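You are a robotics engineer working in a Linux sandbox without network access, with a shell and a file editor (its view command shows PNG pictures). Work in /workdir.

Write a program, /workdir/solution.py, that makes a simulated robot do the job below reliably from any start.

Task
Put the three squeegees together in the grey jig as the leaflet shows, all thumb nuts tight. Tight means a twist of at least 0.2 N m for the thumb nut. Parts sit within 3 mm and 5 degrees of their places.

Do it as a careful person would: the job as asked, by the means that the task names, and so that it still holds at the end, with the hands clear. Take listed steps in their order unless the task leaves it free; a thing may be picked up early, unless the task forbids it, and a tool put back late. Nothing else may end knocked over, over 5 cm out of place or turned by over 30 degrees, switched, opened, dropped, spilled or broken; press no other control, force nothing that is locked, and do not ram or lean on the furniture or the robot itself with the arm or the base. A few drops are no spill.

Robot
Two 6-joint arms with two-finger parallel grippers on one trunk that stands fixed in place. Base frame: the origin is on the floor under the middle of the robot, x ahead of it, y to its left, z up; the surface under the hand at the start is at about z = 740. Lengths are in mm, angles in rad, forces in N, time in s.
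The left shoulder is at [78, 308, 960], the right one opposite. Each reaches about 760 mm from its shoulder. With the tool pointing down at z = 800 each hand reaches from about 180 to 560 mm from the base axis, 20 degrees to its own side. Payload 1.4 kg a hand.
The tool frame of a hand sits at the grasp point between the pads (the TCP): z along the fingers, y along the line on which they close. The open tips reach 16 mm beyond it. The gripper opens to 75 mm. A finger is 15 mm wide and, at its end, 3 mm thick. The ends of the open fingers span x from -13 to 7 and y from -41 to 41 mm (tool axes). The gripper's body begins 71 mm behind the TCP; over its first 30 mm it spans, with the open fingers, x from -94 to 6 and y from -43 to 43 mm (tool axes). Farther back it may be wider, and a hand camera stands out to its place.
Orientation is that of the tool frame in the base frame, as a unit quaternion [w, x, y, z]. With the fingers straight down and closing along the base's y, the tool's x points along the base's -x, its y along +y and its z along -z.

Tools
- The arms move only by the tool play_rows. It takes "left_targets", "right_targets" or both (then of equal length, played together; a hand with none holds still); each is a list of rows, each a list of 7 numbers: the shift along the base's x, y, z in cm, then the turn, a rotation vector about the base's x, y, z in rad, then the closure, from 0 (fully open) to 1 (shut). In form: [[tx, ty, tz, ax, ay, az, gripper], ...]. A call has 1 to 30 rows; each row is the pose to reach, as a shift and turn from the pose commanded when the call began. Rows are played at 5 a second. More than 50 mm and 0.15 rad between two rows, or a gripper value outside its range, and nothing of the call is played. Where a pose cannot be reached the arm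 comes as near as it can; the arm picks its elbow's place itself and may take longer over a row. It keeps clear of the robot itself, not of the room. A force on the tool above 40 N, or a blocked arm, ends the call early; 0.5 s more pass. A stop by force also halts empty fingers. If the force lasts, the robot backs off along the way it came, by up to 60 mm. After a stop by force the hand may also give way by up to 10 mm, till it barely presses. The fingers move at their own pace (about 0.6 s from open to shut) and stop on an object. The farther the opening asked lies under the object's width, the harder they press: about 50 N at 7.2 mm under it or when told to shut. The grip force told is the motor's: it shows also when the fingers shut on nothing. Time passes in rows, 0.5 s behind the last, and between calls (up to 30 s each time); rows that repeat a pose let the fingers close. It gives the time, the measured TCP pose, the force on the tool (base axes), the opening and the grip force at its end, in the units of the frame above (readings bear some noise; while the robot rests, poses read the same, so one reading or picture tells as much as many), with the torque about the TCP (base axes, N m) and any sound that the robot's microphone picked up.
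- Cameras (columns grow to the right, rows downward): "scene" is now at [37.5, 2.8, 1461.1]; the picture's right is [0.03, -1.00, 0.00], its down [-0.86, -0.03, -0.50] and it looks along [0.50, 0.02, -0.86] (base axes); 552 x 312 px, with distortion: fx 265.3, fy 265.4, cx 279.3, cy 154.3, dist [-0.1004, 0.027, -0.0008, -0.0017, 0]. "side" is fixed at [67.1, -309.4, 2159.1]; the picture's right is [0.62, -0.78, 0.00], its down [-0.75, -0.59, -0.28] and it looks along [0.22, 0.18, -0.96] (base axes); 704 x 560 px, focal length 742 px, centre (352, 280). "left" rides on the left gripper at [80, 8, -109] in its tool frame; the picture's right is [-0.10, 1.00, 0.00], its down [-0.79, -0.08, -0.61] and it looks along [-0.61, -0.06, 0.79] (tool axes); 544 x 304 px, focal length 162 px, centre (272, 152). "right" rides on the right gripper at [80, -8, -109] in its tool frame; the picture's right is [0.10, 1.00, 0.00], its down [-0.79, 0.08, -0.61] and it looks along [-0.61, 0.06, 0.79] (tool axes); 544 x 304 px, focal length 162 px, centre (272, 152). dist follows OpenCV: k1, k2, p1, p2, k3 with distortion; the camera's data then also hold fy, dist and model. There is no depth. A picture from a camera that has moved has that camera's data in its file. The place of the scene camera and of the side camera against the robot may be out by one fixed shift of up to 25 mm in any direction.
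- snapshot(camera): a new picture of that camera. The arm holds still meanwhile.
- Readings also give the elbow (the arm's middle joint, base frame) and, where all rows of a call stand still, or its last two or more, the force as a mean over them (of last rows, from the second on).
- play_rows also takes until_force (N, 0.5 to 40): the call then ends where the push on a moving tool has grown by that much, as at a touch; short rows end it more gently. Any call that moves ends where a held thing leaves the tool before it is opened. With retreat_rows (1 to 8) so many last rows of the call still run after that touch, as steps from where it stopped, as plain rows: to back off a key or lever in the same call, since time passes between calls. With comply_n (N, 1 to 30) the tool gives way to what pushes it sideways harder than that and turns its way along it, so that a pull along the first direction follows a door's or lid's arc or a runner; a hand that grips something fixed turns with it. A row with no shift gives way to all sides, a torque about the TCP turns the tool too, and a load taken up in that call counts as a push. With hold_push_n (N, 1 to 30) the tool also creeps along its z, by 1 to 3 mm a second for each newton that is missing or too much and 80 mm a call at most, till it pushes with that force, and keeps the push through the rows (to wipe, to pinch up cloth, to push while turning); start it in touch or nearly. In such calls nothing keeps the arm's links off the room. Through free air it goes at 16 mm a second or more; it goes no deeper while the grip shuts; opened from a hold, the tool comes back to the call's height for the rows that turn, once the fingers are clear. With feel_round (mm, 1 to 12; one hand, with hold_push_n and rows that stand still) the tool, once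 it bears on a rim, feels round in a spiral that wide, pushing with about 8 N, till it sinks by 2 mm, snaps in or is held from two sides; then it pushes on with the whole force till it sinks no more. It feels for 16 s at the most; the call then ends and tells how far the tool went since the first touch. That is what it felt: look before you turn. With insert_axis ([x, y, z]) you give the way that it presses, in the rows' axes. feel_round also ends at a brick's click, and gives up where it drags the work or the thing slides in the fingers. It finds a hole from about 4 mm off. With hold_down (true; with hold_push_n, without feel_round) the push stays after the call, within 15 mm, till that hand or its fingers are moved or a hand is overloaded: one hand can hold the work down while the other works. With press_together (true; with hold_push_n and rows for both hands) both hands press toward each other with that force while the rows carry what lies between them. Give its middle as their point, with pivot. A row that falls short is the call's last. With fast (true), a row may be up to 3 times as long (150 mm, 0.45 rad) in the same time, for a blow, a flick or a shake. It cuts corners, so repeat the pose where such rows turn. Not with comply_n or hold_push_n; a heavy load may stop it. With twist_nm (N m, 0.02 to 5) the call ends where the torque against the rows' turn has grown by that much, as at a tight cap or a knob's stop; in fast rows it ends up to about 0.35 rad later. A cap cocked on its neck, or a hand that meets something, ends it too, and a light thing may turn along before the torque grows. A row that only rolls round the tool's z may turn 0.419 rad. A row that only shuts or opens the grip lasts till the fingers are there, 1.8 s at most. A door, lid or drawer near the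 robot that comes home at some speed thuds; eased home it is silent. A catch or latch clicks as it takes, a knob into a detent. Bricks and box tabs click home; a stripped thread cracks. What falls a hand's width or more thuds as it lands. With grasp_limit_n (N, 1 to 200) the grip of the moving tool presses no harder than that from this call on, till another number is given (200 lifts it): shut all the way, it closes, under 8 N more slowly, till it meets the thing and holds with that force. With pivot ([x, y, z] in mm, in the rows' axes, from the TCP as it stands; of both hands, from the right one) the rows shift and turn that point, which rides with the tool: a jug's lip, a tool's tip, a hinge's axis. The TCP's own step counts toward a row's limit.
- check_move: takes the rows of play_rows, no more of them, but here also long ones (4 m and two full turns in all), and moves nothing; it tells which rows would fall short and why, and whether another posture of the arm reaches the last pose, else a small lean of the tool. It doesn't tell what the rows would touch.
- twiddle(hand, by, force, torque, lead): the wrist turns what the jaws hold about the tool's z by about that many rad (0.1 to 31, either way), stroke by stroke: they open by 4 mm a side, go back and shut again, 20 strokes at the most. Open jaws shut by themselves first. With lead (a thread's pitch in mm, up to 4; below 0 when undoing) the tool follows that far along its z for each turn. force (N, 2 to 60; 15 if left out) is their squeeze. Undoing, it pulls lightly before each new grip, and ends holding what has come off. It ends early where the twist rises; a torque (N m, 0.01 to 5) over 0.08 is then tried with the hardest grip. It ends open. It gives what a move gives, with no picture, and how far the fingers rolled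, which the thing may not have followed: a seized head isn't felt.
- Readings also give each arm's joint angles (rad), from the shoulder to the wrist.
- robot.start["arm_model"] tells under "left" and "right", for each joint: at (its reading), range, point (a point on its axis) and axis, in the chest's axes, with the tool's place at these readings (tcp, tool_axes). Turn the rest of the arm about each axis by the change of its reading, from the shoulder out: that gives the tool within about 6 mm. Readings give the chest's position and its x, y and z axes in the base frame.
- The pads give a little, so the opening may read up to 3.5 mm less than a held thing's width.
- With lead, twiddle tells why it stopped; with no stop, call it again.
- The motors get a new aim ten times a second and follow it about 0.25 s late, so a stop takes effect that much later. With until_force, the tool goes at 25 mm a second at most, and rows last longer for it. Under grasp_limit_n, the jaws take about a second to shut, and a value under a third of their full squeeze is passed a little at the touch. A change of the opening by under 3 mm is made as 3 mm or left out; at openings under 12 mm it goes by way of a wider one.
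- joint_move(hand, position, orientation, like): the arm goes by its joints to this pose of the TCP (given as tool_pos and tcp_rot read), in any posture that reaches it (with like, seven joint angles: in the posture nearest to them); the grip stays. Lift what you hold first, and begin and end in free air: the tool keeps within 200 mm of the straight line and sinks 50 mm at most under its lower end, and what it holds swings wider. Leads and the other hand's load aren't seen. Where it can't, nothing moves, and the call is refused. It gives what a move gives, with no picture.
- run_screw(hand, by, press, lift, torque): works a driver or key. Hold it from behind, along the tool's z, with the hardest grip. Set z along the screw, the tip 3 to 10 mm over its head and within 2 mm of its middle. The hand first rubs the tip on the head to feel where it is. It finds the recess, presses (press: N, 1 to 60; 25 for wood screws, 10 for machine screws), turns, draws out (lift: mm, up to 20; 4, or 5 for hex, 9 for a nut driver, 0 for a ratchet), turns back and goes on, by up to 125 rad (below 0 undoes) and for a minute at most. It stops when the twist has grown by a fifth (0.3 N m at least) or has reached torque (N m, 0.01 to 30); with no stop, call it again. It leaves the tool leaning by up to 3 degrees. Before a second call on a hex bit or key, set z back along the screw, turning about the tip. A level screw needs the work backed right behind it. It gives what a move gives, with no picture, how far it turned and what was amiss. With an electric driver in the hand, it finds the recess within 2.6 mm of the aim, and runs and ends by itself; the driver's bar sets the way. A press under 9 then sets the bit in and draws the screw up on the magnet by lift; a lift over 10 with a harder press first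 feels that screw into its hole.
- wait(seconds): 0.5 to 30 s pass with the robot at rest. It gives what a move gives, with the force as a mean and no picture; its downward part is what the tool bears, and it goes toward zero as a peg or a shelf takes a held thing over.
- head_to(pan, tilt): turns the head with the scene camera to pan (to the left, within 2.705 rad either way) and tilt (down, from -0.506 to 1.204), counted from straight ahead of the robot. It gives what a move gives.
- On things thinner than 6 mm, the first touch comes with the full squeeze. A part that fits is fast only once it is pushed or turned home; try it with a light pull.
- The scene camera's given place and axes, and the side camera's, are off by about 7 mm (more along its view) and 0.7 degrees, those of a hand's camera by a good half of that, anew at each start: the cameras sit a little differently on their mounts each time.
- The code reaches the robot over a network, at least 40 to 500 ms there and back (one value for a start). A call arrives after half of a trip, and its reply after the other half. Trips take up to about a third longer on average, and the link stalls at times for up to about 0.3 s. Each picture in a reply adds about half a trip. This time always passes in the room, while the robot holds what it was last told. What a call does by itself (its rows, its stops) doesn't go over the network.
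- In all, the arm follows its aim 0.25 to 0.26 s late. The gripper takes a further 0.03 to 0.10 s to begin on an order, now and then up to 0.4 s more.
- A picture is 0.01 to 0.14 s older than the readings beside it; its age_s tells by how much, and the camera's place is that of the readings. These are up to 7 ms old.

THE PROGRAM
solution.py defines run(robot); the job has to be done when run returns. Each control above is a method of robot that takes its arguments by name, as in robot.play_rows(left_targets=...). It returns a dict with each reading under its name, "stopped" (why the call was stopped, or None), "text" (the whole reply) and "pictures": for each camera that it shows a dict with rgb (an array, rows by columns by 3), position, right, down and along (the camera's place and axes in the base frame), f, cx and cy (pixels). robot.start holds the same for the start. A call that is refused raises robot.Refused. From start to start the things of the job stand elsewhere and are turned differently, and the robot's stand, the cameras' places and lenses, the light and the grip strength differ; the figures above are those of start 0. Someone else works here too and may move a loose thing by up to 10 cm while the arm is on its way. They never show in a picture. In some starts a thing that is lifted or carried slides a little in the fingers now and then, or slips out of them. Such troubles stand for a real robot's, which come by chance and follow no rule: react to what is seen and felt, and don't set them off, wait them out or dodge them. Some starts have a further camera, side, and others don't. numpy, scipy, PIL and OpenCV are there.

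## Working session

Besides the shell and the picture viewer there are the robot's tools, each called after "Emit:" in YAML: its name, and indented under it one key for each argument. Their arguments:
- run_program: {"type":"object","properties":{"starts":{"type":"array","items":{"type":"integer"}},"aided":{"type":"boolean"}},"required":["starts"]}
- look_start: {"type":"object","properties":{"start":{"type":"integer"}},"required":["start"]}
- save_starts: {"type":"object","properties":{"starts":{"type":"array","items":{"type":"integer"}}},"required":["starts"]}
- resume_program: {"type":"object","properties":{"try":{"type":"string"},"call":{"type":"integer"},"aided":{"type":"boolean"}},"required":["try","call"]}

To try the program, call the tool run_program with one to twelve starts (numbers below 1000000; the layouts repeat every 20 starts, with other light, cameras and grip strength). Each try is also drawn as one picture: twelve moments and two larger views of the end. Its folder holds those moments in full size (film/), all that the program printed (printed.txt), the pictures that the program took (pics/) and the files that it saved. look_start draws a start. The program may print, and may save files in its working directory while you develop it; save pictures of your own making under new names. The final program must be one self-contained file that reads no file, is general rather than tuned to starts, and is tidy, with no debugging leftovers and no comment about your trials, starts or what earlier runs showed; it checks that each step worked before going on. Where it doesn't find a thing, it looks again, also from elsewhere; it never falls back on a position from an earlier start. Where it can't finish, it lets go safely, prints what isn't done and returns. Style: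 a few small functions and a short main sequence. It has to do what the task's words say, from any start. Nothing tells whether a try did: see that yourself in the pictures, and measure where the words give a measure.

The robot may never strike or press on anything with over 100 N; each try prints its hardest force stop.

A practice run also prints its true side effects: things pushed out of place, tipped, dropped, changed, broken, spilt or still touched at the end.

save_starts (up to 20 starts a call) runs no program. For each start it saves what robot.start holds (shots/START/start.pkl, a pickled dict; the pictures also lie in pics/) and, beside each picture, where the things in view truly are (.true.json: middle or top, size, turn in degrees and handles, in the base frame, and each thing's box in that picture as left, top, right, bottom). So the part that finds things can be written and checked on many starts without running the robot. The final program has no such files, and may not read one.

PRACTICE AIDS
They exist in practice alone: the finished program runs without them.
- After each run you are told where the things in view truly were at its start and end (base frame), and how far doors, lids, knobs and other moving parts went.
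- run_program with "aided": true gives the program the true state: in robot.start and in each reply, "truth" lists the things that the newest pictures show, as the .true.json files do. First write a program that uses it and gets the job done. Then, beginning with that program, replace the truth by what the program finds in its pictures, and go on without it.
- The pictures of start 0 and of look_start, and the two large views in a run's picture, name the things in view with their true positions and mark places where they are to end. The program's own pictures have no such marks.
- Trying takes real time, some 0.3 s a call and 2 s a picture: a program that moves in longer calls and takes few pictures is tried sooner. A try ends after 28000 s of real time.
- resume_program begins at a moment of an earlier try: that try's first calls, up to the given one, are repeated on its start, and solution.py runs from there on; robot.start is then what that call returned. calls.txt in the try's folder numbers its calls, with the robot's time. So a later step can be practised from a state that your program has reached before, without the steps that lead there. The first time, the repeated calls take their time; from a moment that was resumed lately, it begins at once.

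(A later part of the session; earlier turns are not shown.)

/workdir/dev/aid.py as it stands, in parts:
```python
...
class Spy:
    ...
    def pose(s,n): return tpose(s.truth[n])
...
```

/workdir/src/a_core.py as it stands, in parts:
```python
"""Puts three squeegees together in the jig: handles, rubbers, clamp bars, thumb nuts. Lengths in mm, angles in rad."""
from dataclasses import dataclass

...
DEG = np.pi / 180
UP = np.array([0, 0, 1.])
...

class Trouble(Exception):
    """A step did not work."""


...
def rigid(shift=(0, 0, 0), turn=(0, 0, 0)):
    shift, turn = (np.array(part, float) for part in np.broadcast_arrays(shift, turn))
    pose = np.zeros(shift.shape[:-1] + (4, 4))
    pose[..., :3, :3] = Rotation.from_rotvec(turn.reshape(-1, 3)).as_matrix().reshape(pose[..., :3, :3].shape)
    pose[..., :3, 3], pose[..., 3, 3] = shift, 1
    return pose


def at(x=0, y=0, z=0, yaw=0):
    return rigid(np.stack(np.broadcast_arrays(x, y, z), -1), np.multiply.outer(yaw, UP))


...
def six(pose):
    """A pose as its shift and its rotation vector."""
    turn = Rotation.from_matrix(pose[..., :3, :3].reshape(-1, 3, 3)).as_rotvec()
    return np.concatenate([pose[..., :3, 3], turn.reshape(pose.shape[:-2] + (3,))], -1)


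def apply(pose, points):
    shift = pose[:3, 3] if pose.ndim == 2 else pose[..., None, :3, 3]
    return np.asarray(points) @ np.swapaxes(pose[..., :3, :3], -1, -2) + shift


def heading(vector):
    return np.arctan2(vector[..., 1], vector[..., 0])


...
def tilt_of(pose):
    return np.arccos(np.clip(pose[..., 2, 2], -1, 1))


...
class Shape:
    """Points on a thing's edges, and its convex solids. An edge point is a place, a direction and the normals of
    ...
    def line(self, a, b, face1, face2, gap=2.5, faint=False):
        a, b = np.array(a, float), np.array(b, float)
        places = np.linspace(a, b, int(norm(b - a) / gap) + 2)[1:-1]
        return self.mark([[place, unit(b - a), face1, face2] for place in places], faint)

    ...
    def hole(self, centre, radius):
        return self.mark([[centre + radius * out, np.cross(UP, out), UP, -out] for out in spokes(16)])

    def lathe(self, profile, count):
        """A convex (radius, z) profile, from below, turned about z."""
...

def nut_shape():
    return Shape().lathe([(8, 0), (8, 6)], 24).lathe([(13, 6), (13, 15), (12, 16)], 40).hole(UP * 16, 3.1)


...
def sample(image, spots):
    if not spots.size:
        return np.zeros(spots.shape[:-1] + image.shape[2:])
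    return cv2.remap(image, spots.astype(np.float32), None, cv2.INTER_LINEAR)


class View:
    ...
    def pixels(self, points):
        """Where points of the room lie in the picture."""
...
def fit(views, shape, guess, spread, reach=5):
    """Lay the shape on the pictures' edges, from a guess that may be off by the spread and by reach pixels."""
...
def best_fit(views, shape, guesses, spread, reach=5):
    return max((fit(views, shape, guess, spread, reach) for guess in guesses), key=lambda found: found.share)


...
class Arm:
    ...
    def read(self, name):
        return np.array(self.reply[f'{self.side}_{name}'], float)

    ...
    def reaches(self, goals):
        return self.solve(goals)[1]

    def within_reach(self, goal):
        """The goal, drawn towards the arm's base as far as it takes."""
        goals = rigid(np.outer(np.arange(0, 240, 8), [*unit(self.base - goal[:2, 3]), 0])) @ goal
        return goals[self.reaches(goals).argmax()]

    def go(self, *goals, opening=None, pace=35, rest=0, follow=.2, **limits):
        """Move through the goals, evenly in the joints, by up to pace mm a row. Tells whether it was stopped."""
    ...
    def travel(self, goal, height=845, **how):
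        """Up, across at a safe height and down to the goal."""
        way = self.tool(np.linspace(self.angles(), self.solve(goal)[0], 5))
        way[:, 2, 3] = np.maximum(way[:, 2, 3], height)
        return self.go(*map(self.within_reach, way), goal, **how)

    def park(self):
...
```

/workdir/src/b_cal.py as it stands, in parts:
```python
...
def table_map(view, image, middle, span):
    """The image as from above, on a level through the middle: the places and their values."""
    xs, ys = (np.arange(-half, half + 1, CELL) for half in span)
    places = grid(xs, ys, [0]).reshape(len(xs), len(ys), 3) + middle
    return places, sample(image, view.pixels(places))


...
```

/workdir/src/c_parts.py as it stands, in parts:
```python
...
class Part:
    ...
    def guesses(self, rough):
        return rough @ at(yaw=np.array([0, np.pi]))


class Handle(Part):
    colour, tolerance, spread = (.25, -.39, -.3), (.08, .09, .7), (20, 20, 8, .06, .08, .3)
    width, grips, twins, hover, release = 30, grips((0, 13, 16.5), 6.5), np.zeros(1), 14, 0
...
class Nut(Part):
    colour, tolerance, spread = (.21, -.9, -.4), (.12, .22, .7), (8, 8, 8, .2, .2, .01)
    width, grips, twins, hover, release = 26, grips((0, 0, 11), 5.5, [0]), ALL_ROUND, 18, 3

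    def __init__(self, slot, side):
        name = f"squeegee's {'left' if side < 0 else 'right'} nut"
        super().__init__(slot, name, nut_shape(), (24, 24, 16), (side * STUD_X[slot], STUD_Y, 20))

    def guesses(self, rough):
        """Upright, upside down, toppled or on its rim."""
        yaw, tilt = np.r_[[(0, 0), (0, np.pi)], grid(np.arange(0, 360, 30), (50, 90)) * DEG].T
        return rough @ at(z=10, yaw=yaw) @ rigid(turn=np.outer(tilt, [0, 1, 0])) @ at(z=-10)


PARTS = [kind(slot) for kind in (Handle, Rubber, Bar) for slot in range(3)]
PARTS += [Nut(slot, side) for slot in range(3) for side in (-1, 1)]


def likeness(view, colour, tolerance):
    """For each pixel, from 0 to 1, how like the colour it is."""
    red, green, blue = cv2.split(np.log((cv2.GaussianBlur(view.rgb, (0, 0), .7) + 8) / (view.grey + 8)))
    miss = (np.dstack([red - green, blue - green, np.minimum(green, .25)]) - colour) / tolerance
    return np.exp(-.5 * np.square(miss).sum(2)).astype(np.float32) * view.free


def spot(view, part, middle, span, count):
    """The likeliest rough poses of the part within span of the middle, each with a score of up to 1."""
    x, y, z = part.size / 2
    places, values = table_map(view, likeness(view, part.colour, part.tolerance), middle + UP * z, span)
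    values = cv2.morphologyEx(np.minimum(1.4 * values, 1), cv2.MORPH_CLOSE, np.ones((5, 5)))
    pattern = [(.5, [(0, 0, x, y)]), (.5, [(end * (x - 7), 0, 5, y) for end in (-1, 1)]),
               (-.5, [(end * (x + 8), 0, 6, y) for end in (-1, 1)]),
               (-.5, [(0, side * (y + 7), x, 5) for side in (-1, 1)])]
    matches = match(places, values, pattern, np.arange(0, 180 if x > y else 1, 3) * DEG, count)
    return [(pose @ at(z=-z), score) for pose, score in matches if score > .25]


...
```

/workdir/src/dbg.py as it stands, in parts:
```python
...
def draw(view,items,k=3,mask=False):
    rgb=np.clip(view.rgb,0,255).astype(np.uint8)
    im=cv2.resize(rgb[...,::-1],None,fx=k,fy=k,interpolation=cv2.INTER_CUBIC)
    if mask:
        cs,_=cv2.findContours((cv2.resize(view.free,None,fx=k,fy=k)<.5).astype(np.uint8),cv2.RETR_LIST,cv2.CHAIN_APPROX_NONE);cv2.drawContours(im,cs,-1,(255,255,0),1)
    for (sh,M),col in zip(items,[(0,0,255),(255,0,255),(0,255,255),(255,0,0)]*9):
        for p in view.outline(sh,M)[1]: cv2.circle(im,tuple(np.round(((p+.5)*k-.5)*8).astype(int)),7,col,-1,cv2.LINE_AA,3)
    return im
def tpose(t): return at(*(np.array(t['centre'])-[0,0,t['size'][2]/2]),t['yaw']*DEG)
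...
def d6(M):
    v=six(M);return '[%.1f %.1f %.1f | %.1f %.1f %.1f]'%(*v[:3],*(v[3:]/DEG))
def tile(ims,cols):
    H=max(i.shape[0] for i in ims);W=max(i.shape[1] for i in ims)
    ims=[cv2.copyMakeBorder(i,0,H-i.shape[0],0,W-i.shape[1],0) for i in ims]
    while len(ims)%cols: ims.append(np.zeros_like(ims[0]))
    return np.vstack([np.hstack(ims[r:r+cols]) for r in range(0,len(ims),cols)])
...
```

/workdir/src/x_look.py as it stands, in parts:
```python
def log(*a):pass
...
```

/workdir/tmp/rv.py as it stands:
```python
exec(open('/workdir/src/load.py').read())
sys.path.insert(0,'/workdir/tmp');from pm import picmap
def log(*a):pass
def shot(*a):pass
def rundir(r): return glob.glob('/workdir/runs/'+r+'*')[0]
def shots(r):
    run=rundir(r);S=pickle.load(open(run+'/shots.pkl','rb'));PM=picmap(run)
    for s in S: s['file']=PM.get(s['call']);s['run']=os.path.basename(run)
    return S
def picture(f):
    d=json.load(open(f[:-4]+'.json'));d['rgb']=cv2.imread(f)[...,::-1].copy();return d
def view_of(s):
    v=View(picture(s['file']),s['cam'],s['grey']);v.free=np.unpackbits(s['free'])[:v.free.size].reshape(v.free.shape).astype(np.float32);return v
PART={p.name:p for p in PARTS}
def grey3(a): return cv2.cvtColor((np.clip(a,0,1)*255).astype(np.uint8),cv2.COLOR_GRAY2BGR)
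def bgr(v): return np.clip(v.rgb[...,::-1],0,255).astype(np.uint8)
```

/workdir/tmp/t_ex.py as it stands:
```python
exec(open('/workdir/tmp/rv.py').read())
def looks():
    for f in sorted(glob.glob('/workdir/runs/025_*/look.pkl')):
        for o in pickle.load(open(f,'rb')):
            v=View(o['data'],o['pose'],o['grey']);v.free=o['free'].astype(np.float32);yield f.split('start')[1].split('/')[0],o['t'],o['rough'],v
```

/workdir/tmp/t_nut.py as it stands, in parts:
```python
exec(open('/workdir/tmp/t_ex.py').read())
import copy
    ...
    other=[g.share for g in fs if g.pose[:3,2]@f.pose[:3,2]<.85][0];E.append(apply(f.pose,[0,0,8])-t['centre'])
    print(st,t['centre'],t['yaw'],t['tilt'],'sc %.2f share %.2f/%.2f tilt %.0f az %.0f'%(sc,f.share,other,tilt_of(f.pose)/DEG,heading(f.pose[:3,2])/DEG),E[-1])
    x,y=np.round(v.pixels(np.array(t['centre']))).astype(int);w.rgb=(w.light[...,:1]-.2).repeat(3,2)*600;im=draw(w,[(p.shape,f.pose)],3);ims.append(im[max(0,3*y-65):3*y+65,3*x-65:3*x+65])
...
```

View /workdir/tmp/m.png

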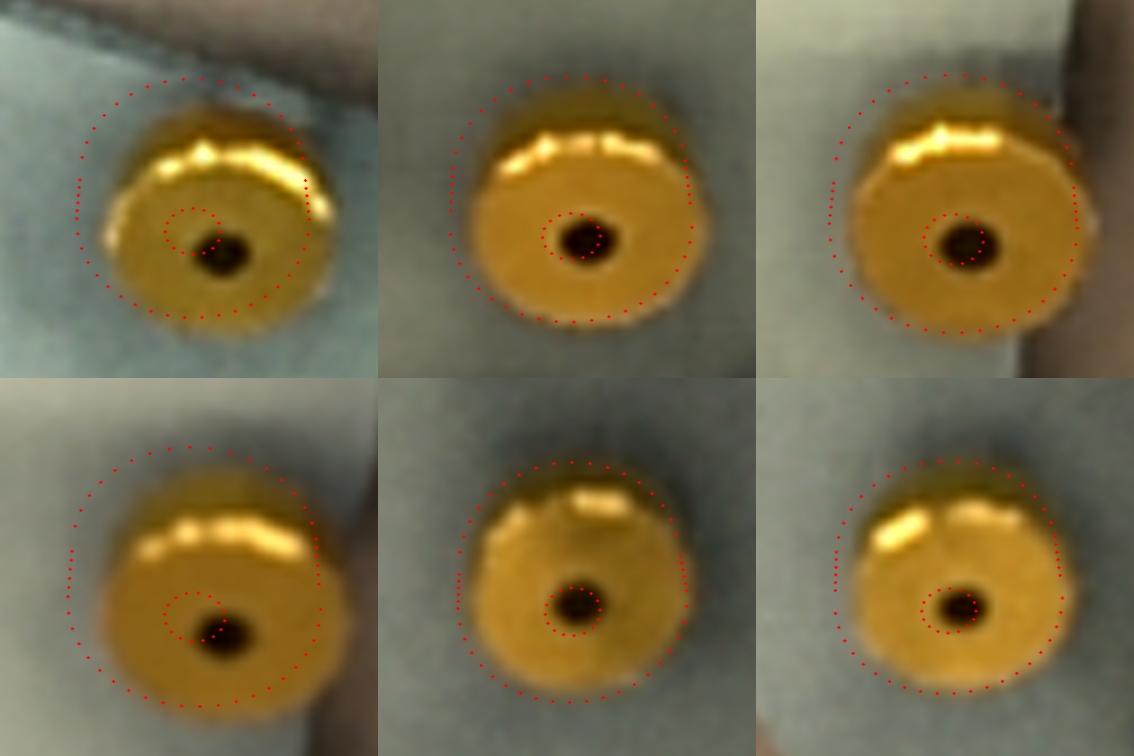

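```bash
cd /workdir && cat > tmp/t_nut2.py <<'E'
exec(open('/workdir/tmp/t_ex.py').read())
import copy
def like2(view,colour,tolerance,blur=.5):
    red, green, blue = cv2.split(np.log((cv2.GaussianBlur(view.rgb, (0, 0), blur) + 8) / (view.grey + 8)))
    miss = (np.dstack([red - green, np.maximum(blue - green,-.9), np.minimum(green, .25)]) - colour) / tolerance
    return np.exp(-.5 * np.square(miss).sum(2)).astype(np.float32)
def sil(v,p):
    red=v.rgb[...,0];lit=np.clip(red/cv2.morphologyEx(red+1,cv2.MORPH_CLOSE,np.ones((11,11)))*5-LO,0,1)
    w=copy.copy(v);w.light=cv2.GaussianBlur(np.minimum(like2(v,p.colour,p.tolerance)/SAT,1)*lit,(0,0),.6)[...,None].repeat(2,2)*.3+.2;return w
SAT,LO,R_,H_,h_,e=map(float,sys.argv[1:7]);SH=Shape().lathe([(h_,e),(h_,6+e)],24).lathe([(R_,6+e),(R_,15-e),(R_-1,16-e)],40).hole(UP*(16-e),H_);ims=[];E=[];T=[];M=[]
for st,t,rough,v in looks():
    if 'nut' not in t['name']:continue
    p=PARTS[-1];p.shape=SH;p.colour=(.25,-.9,-.4);p.tolerance=(.14,.2,.9);near=spot(v,p,rough[:3,3],[83,83],3)
    rough,sc=max(near,key=lambda n:n[1]-norm(n[0][:2,3]-rough[:2,3])/200);w=sil(v,p)
    t0=time.time();fs=sorted([fit([w],p.shape,g,p.spread,5) for g in p.guesses(rough)],key=lambda f:-f.share);f=fit([w],p.shape,fs[0].pose,p.spread,3)
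    other=[g.share for g in fs if g.pose[:3,2]@f.pose[:3,2]<.85][0];E.append(apply(f.pose,[0,0,8])-t['centre']);T.append(tilt_of(f.pose)/DEG-t['tilt']);M.append(f.share-other)
    if len(sys.argv)>7: print(st,t['tilt'],'sc %.2f share %.2f/%.2f tilt %.0f az %.0f'%(sc,f.share,other,tilt_of(f.pose)/DEG,heading(f.pose[:3,2])/DEG),E[-1])
    x,y=np.round(v.pixels(np.array(t['centre']))).astype(int);w.rgb=(w.light[...,:1]-.2).repeat(3,2)*600;im=draw(w,[(p.shape,f.pose)],3);ims.append(im[max(0,3*y-65):3*y+65,3*x-65:3*x+65])
cv2.imwrite('/workdir/tmp/m.png',tile(ims,8));print(sys.argv[1:],np.median(E,0),np.std(E,0),np.min(E,0)[2],np.max(E,0)[2],'tilt',np.sort(np.abs(T))[[15,-3,-2,-1]],'margin',np.sort(M)[[0,1,2,15]])
E
for a in ".35 1.2 12 2.5 7.3 .7" ".2 1.2 12.3 2.5 7.5 .5" ".1 1.2 12.7 2.5 7.8 .3" ".1 .8 12.7 2.3 7.8 .3" ".05 1.2 13 2.5 8 0" ".1 1.6 12.7 2.7 7.8 .3"; do python3 tmp/t_nut2.py $a; done; python3 tmp/t_nut2.py .1 1.2 12.7 2.5 7.8 .3
```

```text
['.35', '1.2', '12', '2.5', '7.3', '.7'] [-0.99  1.48  2.48] [1.65 1.05 2.65] -2.6566427403421358 8.751296950800679 tilt [ 3.58  9.59 10.11 25.52] margin [0.01 0.03 0.06 0.11]
['.2', '1.2', '12.3', '2.5', '7.5', '.5'] [-0.39  1.53  1.66] [1.88 1.14 2.84] -2.8445377989335157 13.206191053860948 tilt [3.64 5.77 6.58 8.52] margin [0.03 0.04 0.05 0.11]
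['.1', '1.2', '12.7', '2.5', '7.8', '.3'] [ 1.   1.5 -0.2] [1.78 1.3  2.52] -4.135315967893462 7.691831361100981 tilt [ 3.63  7.9   8.57 12.19] margin [-0.02 -0.02  0.    0.09]
['.1', '.8', '12.7', '2.3', '7.8', '.3'] [ 0.82  1.54 -0.11] [1.79 1.32 2.38] -4.348012570532433 8.53635830030305 tilt [ 3.34  7.86  9.39 12.3 ] margin [0.   0.02 0.05 0.09]
['.05', '1.2', '13', '2.5', '8', '0'] [ 2.05  1.61 -1.95] [2.22 1.59 2.61] -6.985943223061781 5.942253240561513 tilt [ 3.61  9.18 12.92 48.83] margin [-0.02 -0.02  0.02  0.09]
['.1', '1.6', '12.7', '2.7', '7.8', '.3'] [ 1.08  1.54 -0.35] [1.78 1.32 2.48] -3.993760840151367 5.474744393576088 tilt [3.04 7.61 8.1  8.56] margin [-0.02  0.02  0.03  0.11]
['.1', '1.2', '12.7', '2.5', '7.8', '.3'] [ 1.   1.5 -0.2] [1.78 1.3  2.52] -4.135315967893462 7.691831361100981 tilt [ 3.63  7.9   8.57 12.19] margin [-0.02 -0.02  0.    0.09]
```

```bash
cd /workdir && python3 - <<'E'
p='src/a_core.py';s=open(p).read()
s=s.replace("Shape().lathe([(8, 0), (8, 6)], 24).lathe([(13, 6), (13, 15), (12, 16)], 40).hole(UP * 16, 3.1)",
 "Shape().lathe([(7.4, .5), (7.4, 6.5)], 24).lathe([(12, 6.5), (12, 14.7), (11, 15.7)], 40).hole(UP * 16, 2.3)")
s=s.replace('''def nut_shape():
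''','''def nut_shape():
    """A little smaller than it is, as its colour shows it."""
''')
s=s.replace("int(norm(b - a) / gap) + 2)[1:-1]","min(int(norm(b - a) / gap), CAP) + 2)[1:-1]")
s=s.replace("class Trouble","CAP=int(__import__('os').environ.get('CAP',99)) #D\nclass Trouble")
s=s.replace('''        way[:, 2, 3] = np.maximum(way[:, 2, 3], height)
        return self.go(*map(self.within_reach, way), goal, **how)''','''        way[:, 2, 3] = np.maximum(way[:, 2, 3], height)
        way = np.array([self.within_reach(pose) for pose in way])
        return self.go(*way[self.reaches(way)], goal, **how)''')
open(p,'w').write(s)
p='src/c_parts.py';s=open(p).read()
s=s.replace('''    red, green, blue = cv2.split(np.log((cv2.GaussianBlur(view.rgb, (0, 0), .7) + 8) / (view.grey + 8)))
    miss = (np.dstack([red - green, blue - green, np.minimum(green, .25)]) - colour) / tolerance
    return np.exp(-.5 * np.square(miss).sum(2)).astype(np.float32) * view.free''','''    red, green, blue = cv2.split(np.log((cv2.GaussianBlur(view.rgb, (0, 0), .6) + 8) / (view.grey + 8)))
    miss = (np.dstack([red - green, np.maximum(blue - green, -.9), np.minimum(green, .25)]) - colour) / tolerance
    return np.exp(-.5 * np.square(miss).sum(2)).astype(np.float32)''')
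s=s.replace("table_map(view, likeness(view, part.colour, part.tolerance), middle","table_map(view, likeness(view, part.colour, part.tolerance) * view.free, middle")
s=s.replace("(.21, -.9, -.4), (.12, .22, .7), (8, 8, 8, .2, .2, .01)","(.24, -.9, -.4), (.13, .2, .75), (8, 8, 8, .2, .2, .01)")
s=s.replace('''        return rough @ at(yaw=np.array([0, np.pi]))
''','''        return rough @ at(yaw=np.array([0, np.pi]))

    def fit(self, view, guesses, spread, reach):
        return best_fit([view], self.shape, guesses, spread, reach)
''')
s=s.replace('''@ rigid(turn=np.outer(tilt, [0, 1, 0])) @ at(z=-10)
''','''@ rigid(turn=np.outer(tilt, [0, 1, 0])) @ at(z=-10)

    def fit(self, view, guesses, spread, reach):
        """Its glints would pass for edges, so it is found by the outline of its colour."""
        plain, yellow = copy(view), np.minimum(likeness(view, self.colour, self.tolerance) / .35, 1)
        plain.light = np.dstack([.2 + .3 * cv2.GaussianBlur(yellow, (0, 0), .6)] * 2)
        return super().fit(plain, guesses, spread, reach)
''')
open(p,'w').write(s)
p='src/a_core.py';s=open(p).read()
s=s.replace("from dataclasses","from copy import copy\nfrom dataclasses")
open(p,'w').write(s)
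E
cat > tmp/t_h.py <<'E'
exec(open('/workdir/tmp/t_ex.py').read())
E=[];T=[]
for st,t,rough0,v in looks():
    kind=t['name'].split()[-1];k={'100.0':0,'150.0':1,'200.0':2}.get(str(t['size'][0]),0)
    ps=[p for p in PARTS if p.name.endswith(kind)][:3];p0=ps[k];out=''
    for p in [p0]+([q for q in ps if q is not p0] if kind in('handle','bar') else []):
        near=spot(v,p,rough0[:3,3],[p.size[0]/2+70]*2,3)
        near=[n for n in near if norm(n[0][:2,3]-rough0[:2,3])<60 and abs(apply(inv(tpose(t)),n[0][:3,3])[1])<25]
        if not near: out+=' | none';continue
        rough,sc=near[0]
        fs=sorted([p.fit(v,[p.fit(v,[g],p.spread,7).pose],p.spread,3) for g in p.guesses(rough)],key=lambda f:-f.share)
        out+=' | %.2f: %.2f/%.2f'%(sc,fs[0].share,fs[1].share)
        if p is p0:
            e=six(inv(tpose(t))@fs[0].pose);first=d6(inv(tpose(t))@fs[0].pose)
            if kind=='nut': E.append(apply(fs[0].pose,[0,0,8])-t['centre']);T.append(tilt_of(fs[0].pose)/DEG-t['tilt'])
    if kind in sys.argv: print(st,p0.name[:8],out,first)
print(np.median(E,0),np.std(E,0),np.min(E,0)[2],np.max(E,0)[2],'tilt',np.sort(np.abs(T))[[15,-3,-2,-1]])
E
python3 tmp/t_h.py handle; CAP=20 python3 tmp/t_h.py handle bar rubber
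```

```text
10 short ha  | 0.73: 0.82/0.45 | 0.47: 0.55/0.37 | 0.41: 0.34/0.30 [-3.2 2.1 3.1 | 0.9 0.8 0.1]
10 medium h  | 0.62: 0.77/0.47 | 0.48: 0.65/0.41 | 0.42: 0.52/0.43 [-31.1 10.9 3.8 | 0.6 0.3 -0.4]
10 long han  | 0.37: 0.77/0.31 | none | none [1.0 2.5 9.8 | 1.2 0.1 -0.8]
18 medium h  | 0.82: 0.83/0.57 | 0.63: 0.65/0.50 | 0.53: 0.51/0.46 [-0.4 1.0 1.1 | 0.4 0.5 0.0]
18 short ha  | 0.79: 0.80/0.53 | none | 0.42: 0.34/0.31 [-0.1 0.3 1.5 | 0.3 0.3 -0.1]
18 long han  | 0.65: 0.36/0.30 | 0.58: 0.38/0.33 | 0.60: 0.44/0.29 [6.5 4.7 -1.4 | 2.8 23.8 -177.2]
2 medium h  | 0.81: 0.73/0.52 | 0.62: 0.65/0.45 | 0.52: 0.45/0.35 [-2.6 0.7 1.8 | -0.6 -0.1 0.1]
2 short ha  | 0.86: 0.57/0.34 | 0.55: 0.43/0.30 | 0.46: 0.34/0.25 [2.5 -0.8 0.8 | -0.3 -1.1 0.7]
2 long han  | 0.67: 0.65/0.38 | 0.58: 0.47/0.31 | 0.65: 0.53/0.44 [3.3 0.9 4.0 | -0.3 0.1 -0.6]
7 medium h  | 0.59: 0.57/0.52 | 0.57: 0.49/0.44 | 0.45: 0.46/0.46 [-2.6 -0.3 1.3 | 0.8 0.7 -0.2]
7 short ha  | 0.74: 0.73/0.49 | 0.45: 0.48/0.35 | 0.40: 0.32/0.29 [-2.5 0.4 2.2 | 0.6 0.5 0.1]
7 long han  | 0.73: 0.64/0.44 | 0.65: 0.50/0.28 | 0.65: 0.57/0.33 [3.0 -2.0 3.6 | 0.2 -0.3 -1.1]
9 short ha  | 0.81: 0.77/0.53 | 0.48: 0.41/0.38 | 0.42: 0.35/0.33 [-1.5 -0.3 1.3 | 0.5 0.4 0.2]
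9 medium h  | 0.80: 0.82/0.56 | 0.60: 0.71/0.50 | 0.50: 0.51/0.47 [-1.9 0.5 1.5 | 0.9 0.5 0.1]
9 long han  | 0.64: 0.84/0.56 | 0.50: 0.68/0.43 | 0.50: 0.79/0.55 [-4.0 2.1 3.2 | 1.0 0.4 -0.1]
[0.68 1.56 0.62] [8.68 5.1  2.74] -3.1499705084474954 8.661787924536156 tilt [ 2.56  6.39  8.57 24.35]
10 long rub  | 0.57: 0.48/0.48 [14.9 27.0 -15.5 | 1.8 -0.2 -0.0]
10 medium r  | 0.67: 0.98/0.71 [1.1 1.8 1.9 | 1.2 -0.3 -0.0]
10 short ru  | 0.62: 0.96/0.71 [1.0 1.2 0.8 | 0.7 -0.3 -0.2]
10 long bar  | 0.45: 0.19/0.19 | none | none [14.1 -15.9 -12.0 | -1.1 -0.7 -162.5]
10 medium b  | none | 0.53: 0.16/0.15 | 0.40: 0.23/0.22 [14.1 -15.9 -12.0 | -1.1 -0.7 -162.5]
10 short ba  | none | none | none [14.1 -15.9 -12.0 | -1.1 -0.7 -162.5]
10 short ha  | 0.73: 0.77/0.37 | 0.47: 0.48/0.26 | 0.41: 0.27/0.23 [-3.2 2.2 3.0 | 0.9 0.7 0.1]
10 medium h  | 0.62: 0.70/0.33 | 0.48: 0.56/0.33 | 0.42: 0.39/0.27 [-31.1 10.9 3.8 | 0.6 0.3 -0.4]
10 long han  | 0.37: 0.72/0.27 | none | none [1.1 2.7 9.7 | 1.5 0.1 -0.9]
18 long rub  | 0.65: 0.74/0.62 [-1.2 7.4 -3.3 | 3.5 -0.0 0.2]
18 medium r  | 0.80: 1.00/0.75 [3.0 1.3 0.9 | 0.6 -0.6 -0.2]
18 short ru  | 0.86: 0.98/0.74 [0.5 1.1 0.5 | 0.4 -0.9 -0.3]
18 long bar  | 0.66: 0.79/0.79 | 0.74: 0.51/0.51 | 0.58: 0.55/0.54 [2.1 0.0 -0.3 | 0.0 -0.8 -0.3]
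18 medium b  | 0.55: 0.79/0.79 | 0.49: 0.24/0.18 | none [1.1 -0.5 -0.5 | 0.6 0.2 -179.9]
18 short ba  | none | none | none [1.1 -0.5 -0.5 | 0.6 0.2 -179.9]
18 medium h  | 0.82: 0.80/0.38 | 0.63: 0.59/0.38 | 0.53: 0.40/0.35 [-0.5 1.2 1.0 | 0.5 0.3 -0.1]
18 short ha  | 0.79: 0.76/0.43 | none | 0.42: 0.29/0.25 [-0.0 0.4 1.3 | 0.4 0.2 -0.2]
18 long han  | 0.65: 0.30/0.24 | 0.58: 0.27/0.26 | 0.60: 0.28/0.25 [1.3 7.1 6.6 | 3.0 -2.9 2.5]
2 short ba  | none | none | none [-0.7 4.8 6.6 | 75.2 69.0 -71.5]
2 long bar  | 0.50: 0.23/0.20 | none | none [7.1 -17.2 -14.4 | 0.1 -2.0 16.5]
2 medium b  | none | 0.51: 0.25/0.22 | none [7.1 -17.2 -14.4 | 0.1 -2.0 16.5]
2 medium r  | 0.77: 0.98/0.73 [0.3 1.6 0.8 | 0.3 -0.4 0.4]
2 short ru  | 0.73: 1.00/0.75 [0.4 1.1 0.2 | 0.4 -0.4 0.5]
2 long rub  | 0.72: 0.76/0.61 [-1.1 3.6 -1.3 | 1.4 -0.2 0.6]
2 medium h  | 0.81: 0.71/0.35 | 0.62: 0.56/0.33 | 0.52: 0.32/0.28 [-2.6 0.8 1.8 | -0.6 -0.2 -0.1]
2 short ha  | 0.86: 0.53/0.32 | 0.55: 0.38/0.17 | 0.46: 0.31/0.17 [2.5 -0.8 0.8 | -0.2 -1.1 0.8]
2 long han  | 0.67: 0.66/0.28 | 0.58: 0.36/0.26 | 0.65: 0.42/0.25 [3.5 0.9 4.0 | -0.3 0.4 -0.7]
7 short ba  | none | none | none [-0.4 -2.5 1.2 | 1.6 5.1 177.9]
7 medium b  | 0.60: 0.80/0.80 | 0.63: 0.58/0.57 | 0.48: 0.50/0.50 [2.0 -0.0 0.9 | 1.1 1.1 -179.9]
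7 long bar  | 0.56: 0.79/0.79 | none | 0.47: 0.54/0.47 [1.3 1.4 0.6 | 1.3 0.2 -180.0]
7 short ru  | 0.75: 1.00/0.75 [1.5 1.4 1.2 | 0.4 -0.9 0.2]
7 medium r  | 0.70: 0.98/0.73 [1.6 1.9 1.6 | 0.6 -0.7 0.3]
7 long rub  | 0.59: 0.48/0.40 [1.3 12.7 -0.2 | -0.0 3.3 5.5]
7 medium h  | 0.59: 0.57/0.43 | 0.57: 0.30/0.29 | 0.45: 0.35/0.25 [-2.5 -0.2 1.3 | 1.9 0.5 -0.4]
7 short ha  | 0.74: 0.68/0.35 | 0.45: 0.40/0.23 | 0.40: 0.29/0.24 [-2.5 0.4 2.2 | 0.7 0.4 0.0]
7 long han  | 0.73: 0.68/0.27 | 0.65: 0.43/0.24 | 0.65: 0.45/0.25 [2.9 -2.0 3.6 | 0.2 -0.4 -0.9]
9 long rub  | 0.66: 0.74/0.72 [2.6 2.7 2.0 | -0.9 -1.5 179.7]
9 long bar  | 0.65: 0.79/0.79 | none | 0.53: 0.50/0.50 [2.1 1.2 -0.2 | -0.6 -0.7 179.9]
9 medium r  | 0.77: 0.98/0.73 [0.9 2.1 1.2 | 0.6 -0.5 0.0]
9 medium b  | 0.68: 0.79/0.78 | none | 0.56: 0.51/0.50 [0.9 1.1 -0.5 | 0.2 -0.7 -0.3]
9 short ru  | 0.86: 0.98/0.72 [1.0 1.8 0.7 | 0.6 -0.6 -0.0]
9 short ba  | 0.46: 0.79/0.79 | none | none [1.7 0.7 -0.6 | -0.8 0.7 179.7]
9 short ha  | 0.81: 0.73/0.41 | 0.48: 0.36/0.28 | 0.42: 0.29/0.20 [-1.5 -0.2 1.1 | 0.7 0.3 0.1]
9 medium h  | 0.80: 0.77/0.33 | 0.60: 0.60/0.39 | 0.50: 0.41/0.34 [-1.9 0.6 1.4 | 0.9 0.4 0.1]
9 long han  | 0.64: 0.77/0.32 | 0.50: 0.65/0.33 | 0.50: 0.63/0.39 [-4.0 2.2 3.1 | 0.9 0.3 -0.2]
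[0.68 1.56 0.62] [8.68 5.1  2.74] -3.1499705084474954 8.661787924536156 tilt [ 2.56  6.39  8.57 24.35]
```

```bash
cd /workdir && python3 - <<'E'
exec(open('/workdir/tmp/t_ex.py').read())
ims=[]
for st,t,rough0,v in looks():
    key=(st,t['name'].split()[0],t['name'].split()[-1])
    if key not in(('10','orange','rubber'),('7','orange','rubber'),('10','medium','bar'),('2','short','bar'),('18','long','handle'),('9','short','bar')):continue
    kind=key[2];k={'100.0':0,'150.0':1,'200.0':2}.get(str(t['size'][0]),0);p=[p for p in PARTS if p.name.endswith(kind)][k]
    ims+=[draw(v,[(p.shape,tpose(t))],1.4)[:250,160:600],cv2.resize(grey3(likeness(v,p.colour,p.tolerance)),None,fx=1.4,fy=1.4)[:250,160:600]]
    c=sample(v.rgb,v.pixels(np.array([[t['centre']]]))) [0,0];print(key,c,v.grey,np.log((c+8)/(v.grey+8)))
cv2.imwrite('/workdir/tmp/m.png',tile(ims,4))
E
```

```text
('10', 'orange', 'rubber') [145.72  88.75  41.41] [193.84 196.73 193.99] [-0.27 -0.75 -1.41]
('10', 'medium', 'bar') [119.67 123.35 120.7 ] [193.84 196.73 193.99] [-0.46 -0.44 -0.45]
('18', 'long', 'handle') [129.    92.06  56.  ] [168.73 158.16 145.97] [-0.25 -0.51 -0.88]
('2', 'short', 'bar') [92.06 88.09 77.15] [169.91 157.17 139.9 ] [-0.58 -0.54 -0.55]
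('7', 'orange', 'rubber') [167.78  96.4   40.  ] [180.14 176.65 171.12] [-0.07 -0.57 -1.32]
('9', 'short', 'bar') [161.59 150.12 135.68] [150.2 141.7 128.5] [0.07 0.05 0.05]
```

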